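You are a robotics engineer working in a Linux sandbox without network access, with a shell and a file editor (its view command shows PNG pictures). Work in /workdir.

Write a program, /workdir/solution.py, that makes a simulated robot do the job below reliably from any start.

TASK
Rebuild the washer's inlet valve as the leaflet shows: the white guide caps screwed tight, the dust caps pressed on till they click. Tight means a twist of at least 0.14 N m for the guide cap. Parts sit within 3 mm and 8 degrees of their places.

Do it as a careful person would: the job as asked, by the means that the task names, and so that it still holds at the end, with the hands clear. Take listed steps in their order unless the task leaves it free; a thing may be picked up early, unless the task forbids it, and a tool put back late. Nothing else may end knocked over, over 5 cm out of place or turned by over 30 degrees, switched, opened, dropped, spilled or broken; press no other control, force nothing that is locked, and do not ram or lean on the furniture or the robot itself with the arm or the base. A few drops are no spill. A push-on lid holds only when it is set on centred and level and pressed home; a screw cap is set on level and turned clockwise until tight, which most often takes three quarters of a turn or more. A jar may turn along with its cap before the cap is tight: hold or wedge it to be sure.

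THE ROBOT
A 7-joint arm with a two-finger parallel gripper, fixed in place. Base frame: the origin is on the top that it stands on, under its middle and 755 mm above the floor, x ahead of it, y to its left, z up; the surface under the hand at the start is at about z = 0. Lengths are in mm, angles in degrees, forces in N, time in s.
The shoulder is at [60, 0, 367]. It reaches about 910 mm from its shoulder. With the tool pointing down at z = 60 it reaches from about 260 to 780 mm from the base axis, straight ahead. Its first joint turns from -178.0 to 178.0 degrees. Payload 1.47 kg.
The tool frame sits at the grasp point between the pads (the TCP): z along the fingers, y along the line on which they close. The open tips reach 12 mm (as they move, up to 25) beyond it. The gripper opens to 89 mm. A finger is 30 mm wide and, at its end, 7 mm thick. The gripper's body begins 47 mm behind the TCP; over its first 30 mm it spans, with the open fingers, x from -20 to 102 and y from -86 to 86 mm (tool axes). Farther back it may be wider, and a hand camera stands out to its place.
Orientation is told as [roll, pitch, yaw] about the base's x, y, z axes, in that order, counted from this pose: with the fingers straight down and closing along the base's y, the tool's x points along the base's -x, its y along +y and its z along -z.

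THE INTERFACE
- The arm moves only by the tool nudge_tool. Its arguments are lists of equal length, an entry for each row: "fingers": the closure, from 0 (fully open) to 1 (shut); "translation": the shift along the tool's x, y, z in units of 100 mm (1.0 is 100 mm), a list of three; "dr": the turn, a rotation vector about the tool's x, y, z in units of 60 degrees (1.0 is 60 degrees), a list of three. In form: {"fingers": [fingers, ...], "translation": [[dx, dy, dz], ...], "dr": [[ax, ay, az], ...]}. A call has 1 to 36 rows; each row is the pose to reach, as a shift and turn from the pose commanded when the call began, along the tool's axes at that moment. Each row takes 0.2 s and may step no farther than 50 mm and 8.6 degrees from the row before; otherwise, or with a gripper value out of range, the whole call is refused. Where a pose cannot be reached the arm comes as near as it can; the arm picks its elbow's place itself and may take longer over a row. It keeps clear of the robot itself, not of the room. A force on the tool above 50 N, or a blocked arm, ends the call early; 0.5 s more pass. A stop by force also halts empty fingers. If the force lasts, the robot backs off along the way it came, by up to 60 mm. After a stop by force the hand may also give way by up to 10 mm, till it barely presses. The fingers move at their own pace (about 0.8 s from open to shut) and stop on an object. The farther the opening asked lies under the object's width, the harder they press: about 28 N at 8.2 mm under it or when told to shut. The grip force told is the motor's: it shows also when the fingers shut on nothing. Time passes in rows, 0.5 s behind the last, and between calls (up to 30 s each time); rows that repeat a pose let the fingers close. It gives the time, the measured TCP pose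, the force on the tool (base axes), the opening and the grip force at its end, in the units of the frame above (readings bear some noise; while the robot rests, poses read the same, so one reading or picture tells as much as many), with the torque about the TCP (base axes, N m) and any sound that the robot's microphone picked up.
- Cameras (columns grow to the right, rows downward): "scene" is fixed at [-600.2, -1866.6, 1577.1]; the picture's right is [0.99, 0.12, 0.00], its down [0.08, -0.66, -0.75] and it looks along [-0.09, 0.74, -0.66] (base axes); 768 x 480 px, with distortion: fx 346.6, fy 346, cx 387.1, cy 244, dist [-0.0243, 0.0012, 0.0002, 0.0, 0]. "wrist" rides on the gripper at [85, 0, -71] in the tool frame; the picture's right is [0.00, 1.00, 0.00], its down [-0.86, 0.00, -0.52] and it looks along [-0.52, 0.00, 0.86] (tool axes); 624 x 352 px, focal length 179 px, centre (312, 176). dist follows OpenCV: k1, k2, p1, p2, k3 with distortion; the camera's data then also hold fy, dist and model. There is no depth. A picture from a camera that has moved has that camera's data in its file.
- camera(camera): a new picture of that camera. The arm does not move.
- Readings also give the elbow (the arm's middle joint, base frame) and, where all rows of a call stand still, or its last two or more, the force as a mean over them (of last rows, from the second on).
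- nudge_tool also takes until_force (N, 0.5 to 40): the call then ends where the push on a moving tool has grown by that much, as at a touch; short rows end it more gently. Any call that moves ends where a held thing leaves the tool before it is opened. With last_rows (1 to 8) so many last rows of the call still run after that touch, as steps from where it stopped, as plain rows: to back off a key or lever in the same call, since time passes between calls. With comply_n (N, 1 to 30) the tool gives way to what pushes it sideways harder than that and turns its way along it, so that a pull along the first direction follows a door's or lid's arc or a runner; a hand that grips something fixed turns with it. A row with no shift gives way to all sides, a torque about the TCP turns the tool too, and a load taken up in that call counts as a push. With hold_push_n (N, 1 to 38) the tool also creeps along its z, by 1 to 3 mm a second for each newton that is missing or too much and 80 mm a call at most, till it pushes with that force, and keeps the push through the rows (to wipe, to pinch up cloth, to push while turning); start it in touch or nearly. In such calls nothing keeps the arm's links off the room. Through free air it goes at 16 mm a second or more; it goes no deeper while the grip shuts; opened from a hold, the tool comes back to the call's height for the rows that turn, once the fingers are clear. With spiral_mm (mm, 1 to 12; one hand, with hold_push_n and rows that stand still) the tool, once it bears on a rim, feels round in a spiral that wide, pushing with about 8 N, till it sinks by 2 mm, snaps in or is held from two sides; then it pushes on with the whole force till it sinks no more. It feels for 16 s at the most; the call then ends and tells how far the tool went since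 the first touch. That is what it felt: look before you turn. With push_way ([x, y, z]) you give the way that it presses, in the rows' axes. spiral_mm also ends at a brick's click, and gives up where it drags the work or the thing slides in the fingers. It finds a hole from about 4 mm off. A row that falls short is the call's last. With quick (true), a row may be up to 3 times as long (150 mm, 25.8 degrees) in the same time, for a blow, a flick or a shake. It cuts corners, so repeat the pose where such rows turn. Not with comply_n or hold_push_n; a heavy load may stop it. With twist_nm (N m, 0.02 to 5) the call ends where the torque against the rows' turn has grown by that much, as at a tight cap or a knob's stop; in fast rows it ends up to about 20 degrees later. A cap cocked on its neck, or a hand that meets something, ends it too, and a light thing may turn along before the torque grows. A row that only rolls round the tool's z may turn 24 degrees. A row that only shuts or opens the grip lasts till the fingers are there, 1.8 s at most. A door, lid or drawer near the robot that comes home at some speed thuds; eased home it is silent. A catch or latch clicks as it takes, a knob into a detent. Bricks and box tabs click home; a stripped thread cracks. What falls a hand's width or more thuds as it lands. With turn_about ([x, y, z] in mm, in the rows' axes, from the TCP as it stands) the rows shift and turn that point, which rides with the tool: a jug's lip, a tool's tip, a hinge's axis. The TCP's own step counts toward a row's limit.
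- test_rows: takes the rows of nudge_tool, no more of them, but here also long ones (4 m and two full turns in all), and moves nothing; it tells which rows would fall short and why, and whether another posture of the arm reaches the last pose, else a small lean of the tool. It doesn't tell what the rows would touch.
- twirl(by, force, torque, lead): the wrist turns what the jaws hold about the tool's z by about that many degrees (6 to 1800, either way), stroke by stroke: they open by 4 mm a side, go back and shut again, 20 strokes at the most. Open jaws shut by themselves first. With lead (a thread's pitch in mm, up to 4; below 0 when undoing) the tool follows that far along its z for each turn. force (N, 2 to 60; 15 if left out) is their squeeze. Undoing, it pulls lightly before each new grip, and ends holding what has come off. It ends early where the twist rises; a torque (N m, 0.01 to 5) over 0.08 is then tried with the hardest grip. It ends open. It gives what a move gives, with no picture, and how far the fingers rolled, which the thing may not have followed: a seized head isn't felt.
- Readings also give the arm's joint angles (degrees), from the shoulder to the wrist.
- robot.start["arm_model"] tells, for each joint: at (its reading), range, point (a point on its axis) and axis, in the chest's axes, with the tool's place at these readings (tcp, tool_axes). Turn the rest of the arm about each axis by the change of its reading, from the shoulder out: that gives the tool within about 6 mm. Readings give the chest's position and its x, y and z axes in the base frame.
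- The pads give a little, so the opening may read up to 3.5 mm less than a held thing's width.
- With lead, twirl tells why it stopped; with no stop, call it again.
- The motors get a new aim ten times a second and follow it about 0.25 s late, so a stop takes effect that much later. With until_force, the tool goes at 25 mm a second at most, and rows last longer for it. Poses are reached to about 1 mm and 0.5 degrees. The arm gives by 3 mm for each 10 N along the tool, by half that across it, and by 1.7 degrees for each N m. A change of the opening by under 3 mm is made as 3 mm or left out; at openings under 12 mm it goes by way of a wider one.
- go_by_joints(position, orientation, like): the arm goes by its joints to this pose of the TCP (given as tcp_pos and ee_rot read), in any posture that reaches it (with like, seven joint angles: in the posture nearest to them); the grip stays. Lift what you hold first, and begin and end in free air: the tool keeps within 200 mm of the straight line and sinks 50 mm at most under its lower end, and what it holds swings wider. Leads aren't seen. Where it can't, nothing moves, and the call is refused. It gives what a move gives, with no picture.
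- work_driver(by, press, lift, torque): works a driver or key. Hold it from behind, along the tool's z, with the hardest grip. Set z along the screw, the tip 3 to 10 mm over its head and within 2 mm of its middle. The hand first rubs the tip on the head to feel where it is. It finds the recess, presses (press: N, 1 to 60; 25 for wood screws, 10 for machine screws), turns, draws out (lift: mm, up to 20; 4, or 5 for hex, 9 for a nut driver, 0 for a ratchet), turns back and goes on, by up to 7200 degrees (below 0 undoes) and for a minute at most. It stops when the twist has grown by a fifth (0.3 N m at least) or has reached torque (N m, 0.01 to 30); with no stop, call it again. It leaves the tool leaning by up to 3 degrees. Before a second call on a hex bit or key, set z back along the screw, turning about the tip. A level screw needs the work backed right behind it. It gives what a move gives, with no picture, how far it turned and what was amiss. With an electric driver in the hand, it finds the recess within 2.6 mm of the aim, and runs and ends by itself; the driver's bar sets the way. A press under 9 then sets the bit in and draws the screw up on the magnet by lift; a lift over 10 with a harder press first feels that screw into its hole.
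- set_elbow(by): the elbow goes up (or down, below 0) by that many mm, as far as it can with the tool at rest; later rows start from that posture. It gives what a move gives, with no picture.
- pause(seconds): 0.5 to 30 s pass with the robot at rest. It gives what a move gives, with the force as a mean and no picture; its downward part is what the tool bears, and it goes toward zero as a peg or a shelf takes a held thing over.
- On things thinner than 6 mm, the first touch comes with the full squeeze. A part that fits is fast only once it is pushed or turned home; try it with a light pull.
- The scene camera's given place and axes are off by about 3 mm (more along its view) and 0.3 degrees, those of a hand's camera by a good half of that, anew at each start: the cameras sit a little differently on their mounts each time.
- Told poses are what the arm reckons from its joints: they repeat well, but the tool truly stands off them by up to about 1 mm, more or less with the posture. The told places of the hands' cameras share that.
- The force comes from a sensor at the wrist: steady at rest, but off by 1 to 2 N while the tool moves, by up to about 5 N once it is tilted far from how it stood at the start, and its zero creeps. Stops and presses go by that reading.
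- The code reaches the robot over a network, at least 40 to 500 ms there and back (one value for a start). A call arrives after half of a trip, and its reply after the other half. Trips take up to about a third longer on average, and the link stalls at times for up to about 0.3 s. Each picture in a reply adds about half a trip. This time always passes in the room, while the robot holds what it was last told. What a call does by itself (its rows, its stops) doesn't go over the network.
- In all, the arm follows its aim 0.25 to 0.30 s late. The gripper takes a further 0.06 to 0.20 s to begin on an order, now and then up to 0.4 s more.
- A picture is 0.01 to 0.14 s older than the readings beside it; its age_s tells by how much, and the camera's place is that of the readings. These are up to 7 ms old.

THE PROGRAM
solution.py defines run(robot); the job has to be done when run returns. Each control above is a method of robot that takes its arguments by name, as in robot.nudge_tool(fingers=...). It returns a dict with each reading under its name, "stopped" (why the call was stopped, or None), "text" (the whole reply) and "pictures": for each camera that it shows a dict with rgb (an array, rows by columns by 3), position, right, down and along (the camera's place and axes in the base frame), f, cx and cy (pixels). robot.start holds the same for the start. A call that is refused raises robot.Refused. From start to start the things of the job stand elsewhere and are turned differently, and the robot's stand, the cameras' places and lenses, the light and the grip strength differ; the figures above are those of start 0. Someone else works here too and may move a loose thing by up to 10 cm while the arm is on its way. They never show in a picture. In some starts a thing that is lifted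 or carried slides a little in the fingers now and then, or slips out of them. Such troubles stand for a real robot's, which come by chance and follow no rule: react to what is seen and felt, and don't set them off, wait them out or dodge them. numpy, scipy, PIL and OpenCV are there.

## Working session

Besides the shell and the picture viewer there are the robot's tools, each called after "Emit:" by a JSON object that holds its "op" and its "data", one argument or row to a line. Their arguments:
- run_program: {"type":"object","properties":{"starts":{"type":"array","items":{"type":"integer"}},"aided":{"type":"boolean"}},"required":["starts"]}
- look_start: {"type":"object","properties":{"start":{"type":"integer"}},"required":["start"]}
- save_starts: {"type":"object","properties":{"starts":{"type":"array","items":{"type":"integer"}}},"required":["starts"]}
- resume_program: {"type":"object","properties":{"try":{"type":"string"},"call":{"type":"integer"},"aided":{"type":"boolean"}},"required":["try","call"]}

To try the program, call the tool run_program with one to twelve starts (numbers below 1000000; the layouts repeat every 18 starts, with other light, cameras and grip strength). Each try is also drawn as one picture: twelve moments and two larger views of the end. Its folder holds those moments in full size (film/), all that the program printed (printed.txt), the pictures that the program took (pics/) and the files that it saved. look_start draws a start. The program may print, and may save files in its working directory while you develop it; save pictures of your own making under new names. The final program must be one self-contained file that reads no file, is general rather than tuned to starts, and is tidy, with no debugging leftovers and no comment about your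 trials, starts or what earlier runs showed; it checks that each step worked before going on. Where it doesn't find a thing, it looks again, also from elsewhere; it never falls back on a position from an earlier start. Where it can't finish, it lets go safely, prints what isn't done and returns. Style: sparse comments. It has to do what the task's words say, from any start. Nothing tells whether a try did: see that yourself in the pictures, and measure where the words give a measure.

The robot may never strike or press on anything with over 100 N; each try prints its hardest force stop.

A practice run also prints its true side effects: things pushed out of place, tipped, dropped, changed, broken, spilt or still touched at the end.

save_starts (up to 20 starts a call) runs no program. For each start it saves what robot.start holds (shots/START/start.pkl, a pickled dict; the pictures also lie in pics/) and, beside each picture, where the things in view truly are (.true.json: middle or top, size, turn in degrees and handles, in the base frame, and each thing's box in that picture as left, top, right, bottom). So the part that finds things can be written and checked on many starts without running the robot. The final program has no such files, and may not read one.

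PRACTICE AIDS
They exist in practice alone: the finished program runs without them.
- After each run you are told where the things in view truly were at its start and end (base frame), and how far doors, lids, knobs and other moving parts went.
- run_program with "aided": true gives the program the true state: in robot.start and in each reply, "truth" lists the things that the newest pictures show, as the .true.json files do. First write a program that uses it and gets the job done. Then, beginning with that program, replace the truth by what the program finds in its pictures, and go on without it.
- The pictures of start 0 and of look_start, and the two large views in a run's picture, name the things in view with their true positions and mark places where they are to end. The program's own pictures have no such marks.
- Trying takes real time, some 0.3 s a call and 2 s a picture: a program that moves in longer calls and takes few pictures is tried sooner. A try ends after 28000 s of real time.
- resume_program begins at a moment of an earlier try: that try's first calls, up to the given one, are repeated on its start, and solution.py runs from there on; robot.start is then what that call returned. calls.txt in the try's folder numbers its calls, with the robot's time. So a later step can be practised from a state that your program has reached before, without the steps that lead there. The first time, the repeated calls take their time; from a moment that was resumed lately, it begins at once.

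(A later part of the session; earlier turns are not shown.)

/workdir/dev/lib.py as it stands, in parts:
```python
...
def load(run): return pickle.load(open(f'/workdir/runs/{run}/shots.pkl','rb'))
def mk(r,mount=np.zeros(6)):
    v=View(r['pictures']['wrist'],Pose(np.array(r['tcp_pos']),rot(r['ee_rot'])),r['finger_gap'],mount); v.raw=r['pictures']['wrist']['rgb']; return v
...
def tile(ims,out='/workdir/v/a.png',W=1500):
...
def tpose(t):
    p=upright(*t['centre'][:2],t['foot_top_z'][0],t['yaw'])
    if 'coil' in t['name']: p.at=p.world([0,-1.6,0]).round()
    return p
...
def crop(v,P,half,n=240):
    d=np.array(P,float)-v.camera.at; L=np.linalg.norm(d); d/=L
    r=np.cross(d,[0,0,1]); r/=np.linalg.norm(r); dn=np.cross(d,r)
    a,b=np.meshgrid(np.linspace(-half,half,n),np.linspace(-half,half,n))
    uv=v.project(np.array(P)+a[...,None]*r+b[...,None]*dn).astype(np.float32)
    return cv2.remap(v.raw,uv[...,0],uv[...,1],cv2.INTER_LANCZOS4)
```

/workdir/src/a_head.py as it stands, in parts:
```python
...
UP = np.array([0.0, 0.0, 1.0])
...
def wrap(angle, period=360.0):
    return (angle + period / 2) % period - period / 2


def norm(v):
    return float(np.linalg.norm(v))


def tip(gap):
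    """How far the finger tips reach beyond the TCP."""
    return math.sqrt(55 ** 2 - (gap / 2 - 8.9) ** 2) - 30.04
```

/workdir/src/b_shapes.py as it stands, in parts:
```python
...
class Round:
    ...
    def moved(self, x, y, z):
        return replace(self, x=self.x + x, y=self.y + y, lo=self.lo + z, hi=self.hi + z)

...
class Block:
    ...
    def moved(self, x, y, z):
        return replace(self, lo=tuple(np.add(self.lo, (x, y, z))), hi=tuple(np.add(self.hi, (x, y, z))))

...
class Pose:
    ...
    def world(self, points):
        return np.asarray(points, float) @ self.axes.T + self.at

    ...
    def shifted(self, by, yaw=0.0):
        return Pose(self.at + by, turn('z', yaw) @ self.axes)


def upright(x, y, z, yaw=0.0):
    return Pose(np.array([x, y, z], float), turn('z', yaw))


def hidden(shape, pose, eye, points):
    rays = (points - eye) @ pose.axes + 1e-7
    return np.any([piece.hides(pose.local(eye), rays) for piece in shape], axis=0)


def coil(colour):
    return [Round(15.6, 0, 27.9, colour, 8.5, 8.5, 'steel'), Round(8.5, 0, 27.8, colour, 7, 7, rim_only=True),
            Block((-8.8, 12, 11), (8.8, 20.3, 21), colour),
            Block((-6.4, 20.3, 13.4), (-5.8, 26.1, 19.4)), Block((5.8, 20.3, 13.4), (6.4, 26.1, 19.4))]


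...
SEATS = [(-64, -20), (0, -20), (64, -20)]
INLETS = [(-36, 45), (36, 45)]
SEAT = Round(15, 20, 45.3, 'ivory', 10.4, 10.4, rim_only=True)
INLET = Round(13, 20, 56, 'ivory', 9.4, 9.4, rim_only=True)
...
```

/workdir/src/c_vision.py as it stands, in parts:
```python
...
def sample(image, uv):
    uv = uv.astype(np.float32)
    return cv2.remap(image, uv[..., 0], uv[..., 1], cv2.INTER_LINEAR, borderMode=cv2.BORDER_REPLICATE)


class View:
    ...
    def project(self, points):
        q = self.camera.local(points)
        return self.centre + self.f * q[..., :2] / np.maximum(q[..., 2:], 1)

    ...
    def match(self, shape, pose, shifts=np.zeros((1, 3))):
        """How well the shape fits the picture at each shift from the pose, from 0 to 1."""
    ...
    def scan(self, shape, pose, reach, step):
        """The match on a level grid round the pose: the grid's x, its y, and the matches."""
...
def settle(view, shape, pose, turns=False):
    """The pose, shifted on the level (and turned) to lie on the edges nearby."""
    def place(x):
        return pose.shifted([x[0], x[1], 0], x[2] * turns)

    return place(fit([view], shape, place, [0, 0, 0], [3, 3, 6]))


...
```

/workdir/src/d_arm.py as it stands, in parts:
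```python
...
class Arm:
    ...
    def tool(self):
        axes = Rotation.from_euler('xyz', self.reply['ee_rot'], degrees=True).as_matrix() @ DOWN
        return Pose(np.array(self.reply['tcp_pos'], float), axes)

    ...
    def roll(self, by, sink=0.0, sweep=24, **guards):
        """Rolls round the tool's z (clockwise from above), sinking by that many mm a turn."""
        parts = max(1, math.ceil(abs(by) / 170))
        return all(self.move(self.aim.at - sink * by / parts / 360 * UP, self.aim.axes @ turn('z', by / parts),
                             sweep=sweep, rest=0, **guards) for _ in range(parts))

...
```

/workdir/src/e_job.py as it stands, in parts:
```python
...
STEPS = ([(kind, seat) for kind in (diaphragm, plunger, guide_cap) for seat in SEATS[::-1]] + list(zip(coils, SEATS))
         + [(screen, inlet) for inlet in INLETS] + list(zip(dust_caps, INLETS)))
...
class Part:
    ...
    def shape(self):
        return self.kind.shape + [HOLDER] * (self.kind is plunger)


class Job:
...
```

```bash
cd /workdir/runs; grep -h 'near.*coil' 010_*/log.txt | awk '{printf "%s:%s ", $5,$NF}'; echo; grep -h 'near screen' 010_*/log.txt | awk '{printf "%s:%s ", $4,$NF}'; echo; for k in diaphragm plunger 'guide cap' coil screen 'dust cap'; do echo "== $k"; for f in 010_*/log.txt; do awk -v k="$k" '/=====/{if(on)printf " | "; on=index($0,k)} on&&/ down /{printf "%s ",$3}' $f; done; echo; done; echo; grep -h -E 'screwed' 010_*/log.txt | cut -d' ' -f3- | paste - - - ; grep -h pressed 010_*/log.txt | cut -d' ' -f3- | paste - - - -
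```

```text
0.43:-90.09 0.54:-90.21 0.49:-89.87 0.48:-90.23 0.53:-89.93 0.50:-90.29 0.41:-90.18 0.54:-89.93 0.45:-137.24 0.51:-89.88 0.50:-89.95 0.50:-90.07 0.44:-90.28 0.54:-90.23 0.47:-84.77 0.45:-90.67 0.53:-90.32 0.52:-94.96 0.45:-89.69 0.52:-90.58 0.53:-90.42 0.42:-42.40 0.49:-90.67 0.45:-91.02 0.45:-90.09 0.52:-90.13 0.46:-90.14 0.39:-48.05 0.50:-90.41 0.42:-89.86 0.50:-89.83 0.55:-89.69 0.50:-90.61 
0.51:-90.12 0.54:-90.11 0.52:-89.86 0.50:-89.83 0.48:-90.19 0.49:-90.33 0.51:-90.27 0.52:-89.86 0.50:-90.52 0.53:-90.01 0.50:-90.26 0.50:-90.51 0.55:-89.29 0.55:-89.85 0.49:-89.89 0.45:-90.40 0.52:-90.00 0.49:-90.19 0.46:-90.22 0.46:-90.09 0.58:-90.08 0.57:-89.88 
== diaphragm
39.51  | 40.60  | 42.91 42.31 40.81  | 40.00  | 39.80  | 40.70  | 41.51 39.82  | 39.80  | 39.89  | 40.10  | 40.00  | 40.01  | 40.10  | 39.80  | 39.91  | 39.80  | 42.59 39.79  | 40.00  | 39.50  | 38.80  | 40.30  | 39.90  | 43.21 42.71 41.71 40.71  | 39.70  | 39.60  | 39.90  | 40.01  | 40.29  | 42.00 42.22 40.72  | 40.40  | 41.10  | 39.90  | 39.41  | 
== plunger
45.81  | 45.50  | 46.30  | 46.20  | 46.80  | 46.30  | 46.59  | 46.80  | 46.40  | 46.60  | 46.90  | 45.60  | 46.80  | 45.80  | 46.40  | 46.60  | 46.60  | 46.60  | 46.71  | 46.10  | 46.70  | 46.20  | 46.00  | 45.40  | 46.70  | 46.31  | 46.50  | 46.40  | 46.79  | 46.50  | 45.90  | 46.40  | 45.60  | 
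== guide cap
41.30  | 40.00  | 40.30  | 40.00  | 40.20  | 40.10  | 40.60  | 40.20  | 40.70  | 40.30  | 40.20  | 40.40  | 40.10  | 40.20  | 42.10 40.30  | 40.20  | 39.50  | 40.30  | 40.60  | 40.50  | 40.60  | 40.30  | 40.30  | 40.40  | 40.30  | 40.20  | 40.20  | 45.20 45.20 45.00 45.40 40.40  | 40.90  | 40.20  | 40.40  | 40.20  | 40.00  | 
== coil
62.50  | 62.70  | 62.50  | 62.60  | 62.70  | 62.20  | 62.90  | 62.50  | 91.00 73.30 62.30  | 62.20  | 62.20  | 62.20  | 62.10  | 61.80  | 61.90  | 62.20  | 62.20  | 62.60  | 90.80 62.20  | 62.00  | 62.10  | 93.60 93.30 94.60 93.40 94.50 93.10 93.60 94.60 91.30 91.20 91.40 91.30 92.30 90.00 85.50 62.60  | 62.60  | 62.60  | 62.50  | 62.40  | 62.70  | 84.30 79.00 62.20  | 90.50 62.20  | 62.20  | 62.00  | 61.60  | 80.70 62.10  | 
== screen
45.70  | 45.60  | 45.90  | 46.30  | 45.60  | 45.80  | 45.80  | 45.80  | 45.60  | 45.60  | 46.10  | 45.80  | 45.60  | 45.60  | 45.60  | 51.50 46.10  | 46.10  | 45.80  | 45.90  | 45.80  | 45.60  | 45.80  | 
== dust cap
35.50  | 44.90 44.80 35.40 55.80 55.80 44.90 44.90 44.80 44.60 44.80 35.60  | 44.80 35.40 44.40 35.30  | 35.10 44.20 35.20  | 35.20 44.70 44.30 35.20  | 34.90 35.30  | 44.40 35.30 55.40 55.30 55.30 55.90 55.50 35.30  | 34.90 35.40  | 35.30 55.40 55.40 44.60 35.20  | 35.10 44.40 44.10 35.00  | 35.30 54.70 54.70 34.60  | 34.90 

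1225.00 2 [0.08 -0.04 0.49] 34.80	1066.60 6 [0.06 0.02 0.58] 34.10	1064.70 7 [0.03 -0.04 0.34] 34.70
1064.70 5 [-0.03 0.02 0.57] 34.20	1062.50 7 [-0.03 0.02 0.51] 35.00	1079.30 5 [-0.07 -0.10 0.51] 34.80
1086.10 9 [0.04 0.00 0.50] 34.20	1062.90 5 [0.01 -0.04 0.36] 33.90	1062.50 8 [-0.09 -0.06 0.48] 35.20
1066.40 3 [0.00 0.00 0.62] 34.70	1062.80 6 [-0.10 0.03 0.57] 34.70	1063.10 8 [-0.03 0.07 0.34] 34.50
1064.50 5 [-0.04 0.00 0.38] 34.00	1080.70 10 [-0.08 -0.01 0.54] 34.30	1087.30 7 [-0.04 -0.01 0.31] 33.60
1064.70 5 [0.03 0.02 0.33] 34.60	1065.00 5 [0.00 0.05 0.34] 33.50	1062.00 5 [0.01 0.03 0.50] 34.30
1066.70 7 [0.10 0.04 0.32] 35.30	1065.40 9 [0.05 0.01 0.54] 34.60	1087.50 5 [0.11 -0.08 0.38] 33.60
1068.50 3 [0.04 -0.01 0.42] 34.90	1085.70 14 [-0.08 -0.16 0.26] 33.80	1066.00 4 [0.46 -0.49 0.35] 36.80
1081.90 5 [-0.14 0.04 0.63] 34.60	1061.40 9 [-0.12 0.05 0.33] 34.60	1063.60 6 [-0.08 0.16 0.69] 34.70
1063.20 6 [-0.02 -0.04 0.48] 34.50	1065.10 6 [-0.07 0.00 0.60] 35.20	1066.50 6 [-0.02 0.02 0.55] 34.30
1065.00 4 [-0.01 0.04 0.55] 34.50	1064.30 5 [0.05 0.04 0.52] 34.20	1121.10 5 [0.03 0.01 0.32] 34.00
[-5.30 4.30 18.80] 1.06 True	[-4.80 6.30 24.80] 0.76 True	[-4.70 3.40 18.20] 1.06 True	[-7.50 5.70 27.80] 1.06 True
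[-5.60 4.40 21.90] 1.36 True	[-4.60 4.10 17.40] 1.07 True	[-7.80 6.00 26.50] 1.66 True	[-4.30 4.70 16.70] 1.66 True
[-4.90 2.90 16.40] 1.36 True	[-4.50 4.10 18.70] 1.56 True	[-3.40 3.70 13.10] 1.16 True	[-7.50 8.50 28.70] 1.06 True
[-2.40 2.80 16.90] 1.46 True	[-7.40 4.50 21.80] 1.37 True	[-5.70 1.00 17.20] 0.96 True	[-5.70 3.20 18.90] 1.06 True
[-3.60 1.70 12.30] 1.36 True	[-8.10 5.00 26.80] 1.16 True	[-6.00 3.20 20.40] 1.37 True	[-3.30 4.10 14.00] 1.66 True
[-4.00 3.70 13.20] 1.56 True	[-6.70 6.90 24.00] 1.76 True		
```

```bash
cd /workdir/runs; for k in diaphragm plunger 'guide cap' coil screen 'dust cap'; do echo "== $k (in hand / check)"; for f in 010_*/log.txt; do awk -v k="$k" '/=====/{on=index($0,k)} on&&/ in hand /{printf "%s,%s ",$4,$5}' $f; done; echo;  for f in 010_*/log.txt; do awk -v k="$k" '/=====/{on=index($0,k)} on&&/ check /{printf "%s,%s ",$3,$4}' $f; done; echo; done; head -8 010_start10/log.txt | cut -c1-200; grep -l 'out of reach' 010_*/log.txt; sed -n '/===== diaphragm \[64/,/===== diaphragm \[0/p' 010_start13/log.txt | cut -c1-200
```

```text
== diaphragm (in hand / check)
0.46,1.00 0.43,1.50 0.50,0.25 0.36,1.50 0.54,1.00 0.55,0.50 0.54,-0.25 0.42,1.00 0.44,0.50 0.45,0.25 0.49,0.00 0.39,1.25 0.47,1.00 0.52,0.75 0.52,0.50 0.52,0.75 0.46,0.25 0.43,0.75 0.41,1.00 0.39,0.75 0.37,0.25 0.43,2.00 0.43,0.25 0.58,0.25 0.36,1.75 0.36,1.25 0.43,1.00 0.00,-10.00 0.40,0.00 0.49,0.50 0.43,0.50 0.30,1.25 0.44,0.25 
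0.57,0.25 0.49,0.75 0.61,0.25 0.59,0.25 0.56,0.00 0.66,0.00 0.51,3.00 0.55,1.25 0.60,0.25 0.65,0.50 0.70,0.75 0.67,1.25 0.56,0.00 0.57,0.75 0.60,0.25 0.61,0.50 0.59,0.50 0.69,0.50 0.54,0.25 0.59,1.50 0.65,0.25 0.51,0.25 0.53,0.00 0.63,0.25 0.54,0.25 0.54,0.25 0.52,-0.50 0.52,1.50 0.55,0.50 0.46,1.00 0.59,0.75 0.58,1.25 0.66,0.25 
== plunger (in hand / check)
0.35,1.25 0.45,2.50 0.46,1.50 0.37,2.50 0.33,2.75 0.36,1.50 0.34,3.00 0.46,2.25 0.50,2.00 0.43,0.75 0.48,0.25 0.47,0.75 0.43,-0.75 0.43,-0.25 0.32,3.25 0.50,3.75 0.50,3.00 0.53,3.25 0.23,1.75 0.42,2.00 0.40,2.00 0.30,1.75 0.47,2.00 0.47,2.00 0.26,3.25 0.38,1.25 0.38,3.25 0.27,2.00 0.34,2.00 0.39,1.75 0.44,2.50 0.48,2.25 0.40,2.25 
0.37,2.00 0.31,-0.75 0.26,1.25 0.49,0.75 0.37,0.25 0.42,-0.25 0.42,1.00 0.35,-0.50 0.35,-1.75 0.33,0.75 0.26,1.50 0.39,-1.25 0.28,0.75 0.36,1.75 0.32,1.50 0.32,1.25 0.35,1.75 0.34,1.75 0.34,1.25 0.33,1.25 0.44,-0.25 0.36,1.00 0.33,-0.25 0.53,0.50 0.36,1.25 0.25,0.25 0.44,1.50 0.33,1.25 0.31,0.50 0.32,-3.00 0.42,1.25 0.44,1.75 0.29,2.00 
== guide cap (in hand / check)
0.49,0.75 0.48,0.75 0.51,0.25 0.46,0.25 0.48,-0.25 0.50,0.25 0.49,1.00 0.46,1.25 0.48,0.50 0.54,-0.25 0.51,-0.25 0.48,0.00 0.53,0.25 0.50,0.75 0.47,0.75 0.48,0.75 0.49,0.75 0.49,0.25 0.50,0.25 0.48,0.50 0.50,0.25 0.49,-0.75 0.51,0.25 0.50,0.25 0.47,0.50 0.44,0.50 0.52,0.25 0.45,0.50 0.46,0.25 0.46,0.75 0.50,0.25 0.49,0.75 0.48,0.50 
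0.62,-0.25 0.56,0.25 0.56,-0.25 0.62,0.00 0.56,0.00 0.51,0.00 0.60,-0.50 0.54,-0.25 0.53,-0.75 0.58,0.50 0.52,-0.50 0.51,0.75 0.59,-0.75 0.54,-0.25 0.48,-0.50 0.60,0.25 0.58,0.50 0.53,0.00 0.60,-0.25 0.57,0.25 0.49,-1.25 0.56,-0.75 0.33,-0.75 0.19,-3.00 0.60,-1.00 0.55,0.00 0.51,-0.25 0.59,-0.25 0.54,-0.50 0.52,0.00 0.52,-0.25 0.41,-0.25 0.43,0.00 
== coil (in hand / check)
0.52,0.00 0.50,-0.25 0.51,0.00 0.59,-0.50 0.56,-0.25 0.58,0.00 0.48,-0.25 0.49,-0.50 0.37,0.25 0.58,0.50 0.53,0.25 0.57,-0.25 0.53,0.00 0.52,-0.50 0.48,0.50 0.54,0.00 0.52,0.25 0.52,0.00 0.51,-0.25 0.48,0.00 0.49,0.00 0.25,0.25 0.46,-0.75 0.50,-0.50 0.52,-0.25 0.45,0.00 0.49,-0.50 0.37,-0.50 0.44,-1.00 0.38,0.00 0.53,0.25 0.50,0.00 0.54,-0.25 
0.32,-0.25 0.37,-0.50 0.34,-0.75 0.38,0.25 0.38,-0.50 0.35,-0.25 0.32,0.50 0.33,-0.75 0.28,0.25 0.35,0.50 0.37,0.25 0.38,-1.00 0.36,0.00 0.34,-0.50 0.31,-0.75 0.35,0.00 0.34,-0.75 0.37,-0.50 0.33,-0.25 0.37,-0.25 0.31,-0.50 0.28,1.50 0.31,0.00 0.33,-0.75 0.38,-1.00 0.35,-0.50 0.31,-0.25 0.23,0.50 0.34,-1.00 0.25,0.25 0.40,-0.25 0.35,0.00 0.35,-0.25 
== screen (in hand / check)
0.49,0.25 0.35,0.25 0.00,-10.00 0.00,-10.00 0.56,0.75 0.56,0.00 0.54,1.00 0.00,-10.00 0.00,-10.00 0.00,-10.00 0.49,1.00 0.44,2.00 0.00,-10.00 0.00,-10.00 0.00,-10.00 0.00,-10.00 0.00,-10.00 0.00,-10.00 0.56,1.50 0.56,-0.25 0.59,1.50 0.52,0.75 
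0.49,0.00 0.41,1.75 0.45,-0.75 0.53,1.25 0.46,0.75 0.50,0.00 0.39,-2.25 0.50,0.75 0.45,0.75 0.44,0.75 0.53,1.75 0.43,-1.50 0.44,-1.25 0.54,-0.25 0.45,0.00 0.44,1.00 0.46,0.50 0.53,1.25 0.49,1.25 0.47,3.00 0.45,-1.00 0.45,1.75 
== dust cap (in hand / check)
0.46,0.00 0.50,-0.25 0.49,-0.50 0.55,0.25 0.48,0.25 0.58,-0.25 0.58,0.75 0.61,0.50 0.50,0.25 0.54,1.00 0.44,0.50 0.57,0.00 0.51,0.50 0.52,0.00 0.51,-0.75 0.51,0.25 0.47,-0.25 0.45,-0.25 0.47,0.75 0.47,0.50 0.55,0.25 0.59,0.25 
0.68,-0.75 0.67,0.00 0.68,-0.25 0.68,0.75 0.66,0.00 0.65,0.50 0.71,0.00 0.69,0.75 0.65,0.50 0.67,0.75 0.70,0.75 0.70,1.00 0.66,-0.25 0.64,0.50 0.66,0.50 0.58,1.25 0.64,0.50 0.66,0.75 0.67,0.00 0.61,1.50 0.67,0.50 0.70,0.50 
#6    pic t10 [299.80 -250.20 250.00] gap 88.70 J [-45 -18 -2 148 -1 49 -45] [guide cap [300.00 -75.00 35.00] -90.00 0 5.00] [[[232.00 -297.00] -90.00]]  
#6 spotted [229.47 -297.42 0.00] -90.20
#10    pic t16 [249.70 -297.00 149.80] gap 88.70 J [-48 -1 -9 153 -1 28 -57] [guide cap [300.00 -75.00 35.00] -90.00 0 5.00] [[[232.00 -297.00] -90.00]]  
#10 valve [230.20 -296.61] -90.23 0.64
#12    pic t18 [229.80 -296.50 120.20] gap 88.70 J [-49 3 -10 156 1 22 -61] [steel plunger [240.00 -70.00 20.00] -90.00 0 5.00] [[[232.00 -297.00] -90.00]]  
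#14    pic t20 [230.20 -296.40 120.30] gap 88.70 J [-53 3 -7 156 1 22 -141] [guide cap [300.00 -75.00 35.00] -90.00 0 5.00] [[[232.00 -297.00] -90.00]]  
#16    pic t22 [230.40 -296.40 119.70] gap 88.70 J [-42 3 -18 156 3 21 18] [steel plunger [240.00 -70.00 20.00] -90.00 0 5.00] [[[232.00 -297.00] -90.00]]  
#18    pic t24 [230.10 -296.50 119.70] gap 88.70 J [-36 3 -23 155 3 22 98] [steel plunger [240.00 -70.00 20.00] -90.00 0 5.00] [[[232.00 -297.00] -90.00]]  
010_start13/log.txt
010_start18/log.txt
#30 ===== diaphragm [64 -20]
#34    pic t57 [289.90 -2.60 149.60] gap 88.80 J [-1 -27 0 177 0 30 -1] [guide cap [300.00 -5.00 35.00] -90.00 0 5.00] [[[244.00 -298.00] -88.00]]  
#34 stock guide cap 300 66 1.14; guide cap 300 -5 0.97; diaphragm 180 61 0.96; diaphragm 180 -5 0.89; guide cap 299 -76 0.85; diaphragm 180 -70 0.82; plunger 240 -70 0.96; plunger 240 -4 0.95; plunger
#37    pic t63 [187.50 60.30 73.60] gap 35.60 J [16 -6 9 180 20 22 5] [valve diaphragm [180.00 60.00 13.00] -90.00 0 5.00] [[[244.00 -298.00] -88.00]]  
#37 near diaphragm 0.72 [179.60 60.17 5.00] -90.00
#41    pic t68 [186.30 59.80 38.60] gap 11.20 J [15 11 14 177 37 9 -8] [valve diaphragm [180.00 60.00 13.00] -90.00 0 5.00] [[[244.00 -298.00] -88.00]]  
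#46    pic t76 [231.20 -362.20 100.90] gap 11.20 J [-30 21 -28 136 -6 34 -52] [valve diaphragm [226.00 -362.00 75.00] -90.00 0 67.00] [[[244.00 -298.00] -88.00]]  
#46 valve [243.35 -297.97] -88.11 0.65
#46 in hand 0.54 -0.25
#48 down 41.51 [0.00 0.00] [0.20 0.20 -0.30] [-0.06 0.03 0.02]
#50 down 39.82 [0.03 0.03] [-0.70 -0.10 0.10] [-0.05 0.02 0.01]
#58    pic t91 [264.00 -298.20 135.20] gap 88.80 J [-41 3 -14 151 2 26 -57] [valve diaphragm [225.00 -362.00 49.00] -89.00 10 40.00] [[[244.00 -298.00] -88.00]] ODD [[valve diaphragm [225.00 -362.00 4
#58 valve [243.10 -297.81] -88.14 0.64
#58 check 0.51 3.00
#58 ===== diaphragm [0 -20]
```

```bash
cd /workdir/dev; cat > t16.py <<'E'
from lib import *
S=load('010_start9')
ims=[]
for want in (88.7,53,35.6,9.3):
    c,r=min(S,key=lambda s:abs(s[1]['finger_gap']-want)); g=r['finger_gap']
    v=mk(r); tool=v.in_the_way[0][1]
    k=5
    ys=np.arange(-5,90,1/k); zs=np.arange(-50,32,1/k)
    P=np.stack(np.meshgrid([15.],ys,zs,indexing='ij'),-1)[0].transpose(1,0,2)
    uv=v.project(tool.world(P)).astype(np.float32)
    im=cv2.remap(v.raw,uv[...,0],uv[...,1],cv2.INTER_CUBIC); im=(255*(im/255.)**.55).astype(np.uint8)
    for d in range(0,50,10):
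        x=int((g/2+d+5)*k); cv2.line(im,(x,0),(x,im.shape[0]),(255,255,0),1)
    for d in range(0,80,10):
        y=int((tip(g)-d+50)*k); cv2.line(im,(0,y),(im.shape[1],y),(0,255,255),1)
    ims.append(im); print(g)
tile(ims,W=1000)
E
python t16.py; head -5 ../runs/010_start13/log.txt | cut -c1-200; grep ODD ../runs/010_start13/log.txt | cut -c1-60
```

```text
88.7
52.7
35.6
9.3
#3 >> out of reach, approached as far as the arm can: row 14 (row 14: joint 2, 7 at its end (1 is at the shoulder); short by 6.0 mm and 10.0 degrees) [380.40 -219.50 330.10] [334.20 -236.80 286.50]
#5 >> out of reach, approached as far as the arm can: row 1 (row 1: joint 2, 7 at its end (1 is at the shoulder); short by 4.0 mm and 7.0 degrees) [334.20 -236.80 286.50] [333.20 -236.40 287.50]
#7    pic t14 [300.50 -249.40 250.90] gap 88.80 J [-46 -18 0 148 0 50 -46] [guide cap [300.00 -75.00 35.00] -90.00 0 5.00] [[[244.00 -298.00] -88.00]]  
#7 spotted [243.06 -296.01 0.00] -88.15
#11    pic t18 [262.90 -295.50 151.00] gap 88.80 J [-49 0 -6 152 0 29 -55] [guide cap [300.00 -75.00 35.00] -90.00 0 5.00] [[[244.00 -298.00] -88.00]]  
#58    pic t91 [264.00 -298.20 135.20] gap 88.80 J [-41 3 -1
#64    pic t98 [290.40 -2.30 150.10] gap 88.80 J [-1 -27 0 1
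#76    pic t117 [230.50 -298.80 100.80] gap 11.20 J [49 -45 
```

View /workdir/v/a.png

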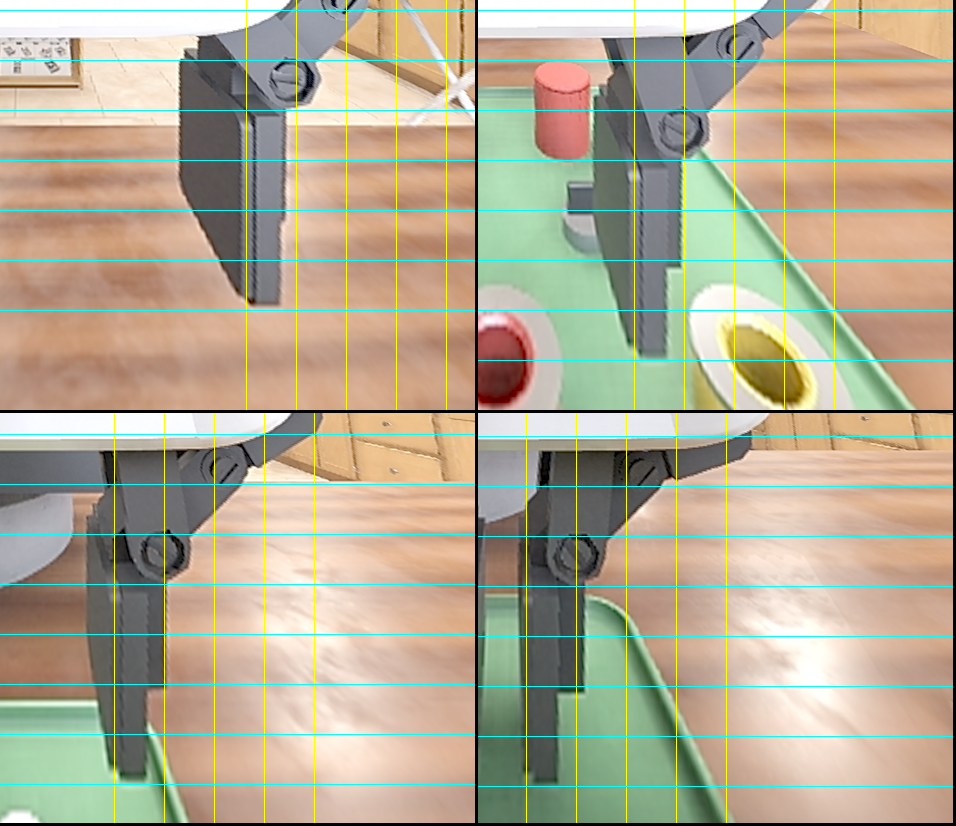

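```bash
cd /workdir/dev; cat >> lib.py <<'E'
import re
def logof(run): return open(f'/workdir/runs/{run}/log.txt').read().split('\n')
def mount_of(run):
    l=[l for l in logof(run) if 'calibration' in l][0]
    return np.array(l.split('[')[1].split(']')[0].split(),float)[3:]
def nears(run,word):
    S=dict(load(run))
    for l in logof(run):
        if ' near ' in l and word in l: yield int(l.split()[0][1:]),S,l
def nearest(r,word,xy=None):
    xy=r['tcp_pos'][:2] if xy is None else xy
    return min([t for t in r['truth'] if word in t['name']],key=lambda t:norm(np.array(t['centre'][:2])-xy))
R10=['009_start2','009_start5']+[f'010_start{s}' for s in (2,6,8,9,10,12,13,15,16,17,18)]
E
cat > t17.py <<'E'
from lib import *
ims=[]
for run in ['009_start5','010_start2','010_start8','010_start13','010_start16']:
    for c,S,l in nears(run,'coil'):
        r=S[c]; v=mk(r,mount_of(run)); t=nearest(r,'coil'); p=tpose(t)
        im=crop(v,p.at+14*UP,34,370); cv2.putText(im,l.split()[-1]+' %d'%t['yaw'],(5,20),0,.6,(255,255,255),1); ims.append(im)
tile(ims[:16],W=1500)
E
python t17.py
```

```text
(no output)
```

View /workdir/v/a.png

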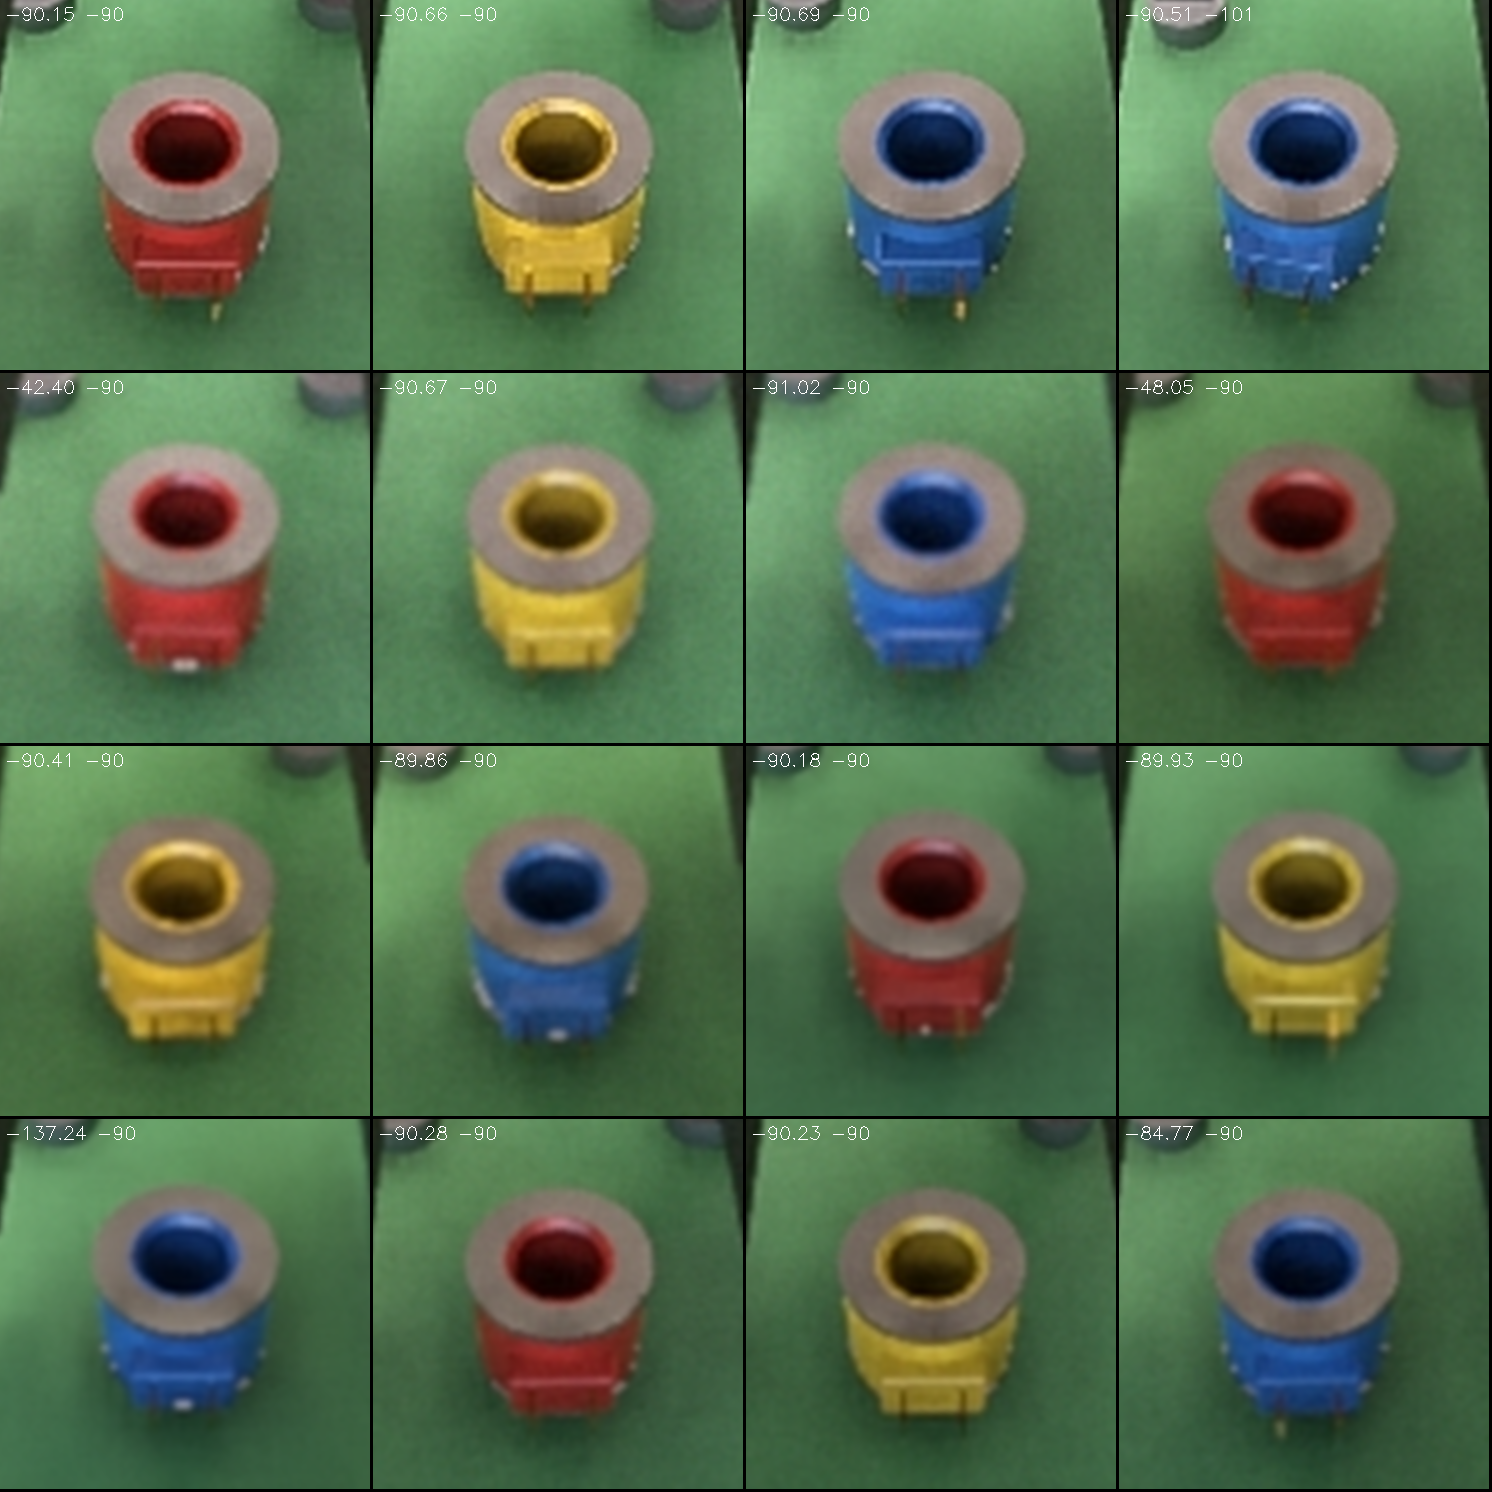

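```bash
cd /workdir/runs; for s in 6 9 12 18 10; do awk '/  stroke/{gsub(/[\[\]]/,""); printf "S%d:%s(%s) ",$3,$6,$9} /  step/{gsub(/[\[\]]/,""); printf "%s ",$5} /screwed/{print ""}' 010_start$s/log.txt; done; grep -h ' stroke' 010_start{6,9,12,18,10,8,13}/log.txt | awk '{gsub(/[\[\]]/,""); f=sqrt($7*$7+$8*$8); s+=f; n++; if(f>m)m=f} END{print s/n,m}'
```

```text
S195:0.04(-2.80) S430:0.04(-0.10) S664:0.02(-0.10) S898:0.02(-0.30) S1081:-0.16(0.70) 0.20 0.19 0.24 0.22 0.23 0.63 
S181:0.05(0.20) S418:0.04(1.10) S655:0.04(4.30) S892:0.03(0.70) S1061:-0.10(0.00) 0.17 0.18 0.22 0.25 0.26 0.27 0.29 0.23 0.15 0.33 
S176:0.01(-0.20) S421:0.05(0.50) S665:0.04(0.50) S906:0.03(2.40) S1063:-0.14(1.90) 0.17 0.18 0.22 0.27 0.25 0.15 0.69 
S197:0.01(-3.60) S432:0.03(-0.10) S666:0.02(1.10) S899:-0.02(0.00) S1065:-0.16(0.00) 0.20 0.24 0.23 0.24 0.55 
S194:0.02(-3.50) S430:0.02(-0.10) S665:0.03(-0.20) S899:0.01(-0.10) S1064:-0.17(-0.30) 0.18 0.21 0.19 0.23 0.23 0.52 
S186:-0.02(-7.00) S424:0.01(-0.30) S662:-0.01(0.10) S899:-0.01(-0.40) S1121:-0.16(-0.30) 0.16 0.18 0.22 0.24 0.22 0.32 
S194:0.02(0.00) S428:-0.01(0.40) S663:-0.02(0.40) S897:0.03(0.60) S1064:-0.15(0.80) 0.17 0.18 0.23 0.24 0.20 0.57 
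S184:-0.03(0.40) S421:0.02(0.50) S657:0.00(1.50) S892:0.01(0.50) S1062:-0.12(0.60) 0.14 0.14 0.15 0.22 0.22 0.23 0.22 0.51 
S172:0.01(0.60) S417:0.01(0.60) S659:-0.01(0.60) S898:-0.01(0.50) S1079:-0.09(0.40) 0.14 0.17 0.17 0.25 0.25 0.51 
S216:0.01(-4.10) S453:-0.03(0.40) S690:0.01(0.70) S929:0.00(0.10) S1066:-0.09(1.90) 0.12 0.03 0.13 0.16 0.21 0.18 0.21 0.32 
S208:0.00(3.10) S447:0.00(2.30) S687:0.02(1.50) S924:0.02(1.30) S1065:-0.18(0.20) 0.17 0.15 0.19 0.22 0.21 0.24 0.21 0.09 0.09 0.54 
S189:0.01(-8.40) S427:-0.01(-3.00) S667:0.00(-2.00) S904:0.02(-3.00) S1087:-0.18(10.00) 0.05 0.10 0.22 0.20 0.21 0.38 
S221:0.03(-3.40) S461:0.04(0.50) S701:0.03(0.70) S942:0.05(0.60) S1183:0.04(1.20) S1225:-0.20(0.50) 0.27 0.25 0.49 
S212:0.01(-0.20) S448:0.04(0.80) S684:0.05(0.00) S921:0.03(0.00) S1066:-0.12(0.10) 0.17 0.20 0.20 0.22 0.25 0.26 0.58 
S210:0.00(-0.90) S447:0.01(-0.10) S686:0.04(-0.20) S924:-0.01(-0.20) S1064:-0.12(-0.20) 0.08 0.14 0.15 0.21 0.24 0.24 0.23 0.34 
2.50048 5.56597
```

```bash
cd /workdir/dev; cat > t18.py <<'E'
# presence / absence scores in the after views, and valve tracking margins
from lib import *
exec(open('/workdir/src/d_arm.py').read()); exec(open('/workdir/src/e_job.py').read())
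P={};V=[]
for run in R10[2:9]:
    S=dict(load(run)); mt=mount_of(run); L=logof(run)
    job=Job.__new__(Job); job.posts={**{s:[SEAT] for s in SEATS},**{s:[INLET] for s in INLETS}}
    ch=[(int(l.split()[0][1:]),L[i-1]) for i,l in enumerate(L) if ' check ' in l]
    for i,((c,vl),(kind,post)) in enumerate(zip(ch,STEPS)):
        a=np.array(vl.replace('[',' ').replace(']',' ').split()[2:],float); valve=upright(a[0],a[1],0,a[2])
        v=mk(S[c],mt)
        if a[3]>.3 or i>11:
            base=job.valve_shape
            v.in_the_way.append((base,valve)); dz=np.arange(-3,8,.25)[:,None]*UP
            m=v.match(kind.shape,Pose(valve.world([*post,kind.home]),valve.axes),dz); P.setdefault(kind.name.split()[-1]+str(kind.width),[[],[]])[0].append(m.max())
            v.in_the_way.pop()
        job.posts[post]=job.posts[post]+[p.moved(0,0,kind.home) for p in kind.shape if getattr(p,'colour')]
        if a[3]>.3 or i>11:
            if i<15:
                k2,p2=STEPS[i+1]; v.in_the_way.append((job.valve_shape,valve))
                m=v.match(k2.shape,Pose(valve.world([*p2,k2.home]),valve.axes),dz); P.setdefault(k2.name.split()[-1]+str(k2.width),[[],[]])[1].append(m.max()); v.in_the_way.pop()
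            if i in(2,8,11,13,15):
                sh=job.valve_shape; f=0
                for sft,yaw in(([25,0,0],0),([0,-30,0],0),([0,0,0],16),([-20,20,0],-12),([0,64,0],0)):
                    f=max(f,max(v.scan(sh,valve.shifted(np.array(sft,float),yaw+d),10,1)[2].max() for d in(-4,0,4)))
                V.append((i,v.match(sh,valve)[0],f))
for k,(a,b) in P.items(): print(k,'there min %.2f mean %.2f'%(min(a),np.mean(a)),'absent max %.2f mean %.2f'%(max(b),np.mean(b)))
V=np.array(V)
for i in(2,8,11,13,15): print(i,V[V[:,0]==i,1],V[V[:,0]==i,2])
E
python t18.py
```

```text
diaphragm14 there min 0.47 mean 0.56 absent max 0.21 mean 0.13
plunger9 there min 0.25 mean 0.37 absent max 0.02 mean 0.00
cap38 there min 0.41 mean 0.54 absent max 0.13 mean 0.09
coil31 there min 0.23 mean 0.33 absent max 0.05 mean 0.03
screen3 there min 0.41 mean 0.47 absent max 0.43 mean 0.33
cap32 there min 0.59 mean 0.66 absent max 0.05 mean 0.04
2 [0.59 0.59 0.59 0.63 0.62 0.63 0.61] [0.2  0.18 0.17 0.22 0.21 0.18 0.21]
8 [0.59 0.59 0.55 0.63 0.62 0.59] [0.16 0.16 0.15 0.16 0.15 0.15]
11 [0.37 0.36 0.36 0.39 0.4  0.4  0.38] [0.08 0.08 0.08 0.08 0.08 0.08 0.08]
13 [0.36 0.35 0.36 0.4  0.4  0.4  0.38] [0.06 0.08 0.08 0.08 0.07 0.08 0.08]
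15 [0.39 0.42 0.43 0.45 0.47 0.46 0.44] [0.06 0.07 0.08 0.08 0.07 0.07 0.07]
```

```bash
cd /workdir/dev; sed -i 's/v.match(kind.shape,/v.match(kind.shape[-1:] if kind is screen else kind.shape,/; s/v.match(k2.shape,/v.match(k2.shape[-1:] if k2 is screen else k2.shape,/; s/if i in(2,8,11,13,15):/if 0:/; s/^V=np.array(V)/sys.exit()/; s/R10\[2:9\]/R10[2:]/' t18.py; python t18.py | grep screen
cat > t19.py <<'E'
# coil turn from the survey views by the polar colour profile
from lib import *
def coil_yaw(view,colour,pose):
    t=np.radians(np.arange(360))
    ring=pose.at+np.c_[18.8*np.cos(t),18.8*np.sin(t),21+0*t]
    eye=view.camera.at
    clear=~hidden(coil(colour)[:1],pose,eye,2*ring-eye)
    seen=np.where(clear,sample(view.colour[colour],view.project(ring)[None])[0],0.5)
    from scipy.ndimage import uniform_filter1d
    prof=uniform_filter1d(seen,55,mode='wrap'); k=prof.argmax()
    w=np.roll(seen,40-k)[:81]
    return wrap(k+(w*np.arange(-40,41)).sum()/w.sum()-90),prof.max(),np.median(prof),clear.mean()
E_=[]
for run in R10:
    S=load(run); mt=mount_of(run); out=[]
    for c,r in S:
        if abs(r['tcp_pos'][2]-150)<2 and r['tcp_pos'][1]<-450:
            v=mk(r,mt)
            for t in r['truth']:
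                if 'coil' in t['name'] and t['foot_top_z'][0]<8 and abs(t['centre'][1]-r['tcp_pos'][1])<20:
                    col=t['name'].split()[0]; p=settle(v,coil(col)[:2],tpose(t)); y=coil_yaw(v,col,p); out.append((y[0]-t['yaw'],*y[1:]))
    print(run,np.array(out).round(2).tolist()[:2])
E
python t19.py
```

```text
screen3 there min 0.27 mean 0.36 absent max 0.14 mean 0.05
009_start2 [[-2.22, 0.67, 0.0, 1.0], [-0.03, 0.61, 0.0, 1.0]]
009_start5 [[-1.47, 0.8, 0.0, 1.0], [-0.44, 0.85, 0.0, 1.0]]
010_start2 [[-0.5, 0.69, 0.0, 1.0], [-0.23, 0.52, 0.0, 1.0]]
010_start6 [[-4.78, 0.53, 0.0, 1.0], [-0.57, 0.66, 0.0, 1.0]]
010_start8 [[-3.44, 0.75, 0.0, 1.0], [-1.78, 0.7, 0.0, 1.0]]
010_start9 [[-0.4, 0.81, 0.0, 1.0], [1.21, 0.75, 0.0, 1.0]]
010_start10 [[-0.16, 0.3, 0.0, 1.0], [-1.86, 0.17, 0.0, 1.0]]
010_start12 [[-2.81, 0.6, 0.0, 1.0], [1.11, 0.35, 0.0, 1.0]]
010_start13 [[-0.6, 0.52, 0.0, 0.98], [-2.99, 0.22, 0.0, 1.0]]
010_start15 [[-0.6, 0.67, 0.0, 1.0], [-0.1, 0.83, 0.0, 1.0]]
010_start16 [[-0.39, 0.89, 0.0, 1.0], [1.25, 0.81, 0.0, 1.0]]
010_start17 [[-0.09, 0.83, 0.0, 1.0], [-2.46, 0.15, 0.0, 1.0]]
010_start18 [[-0.02, 0.88, 0.0, 1.0], [2.52, 0.46, 0.0, 1.0]]
```

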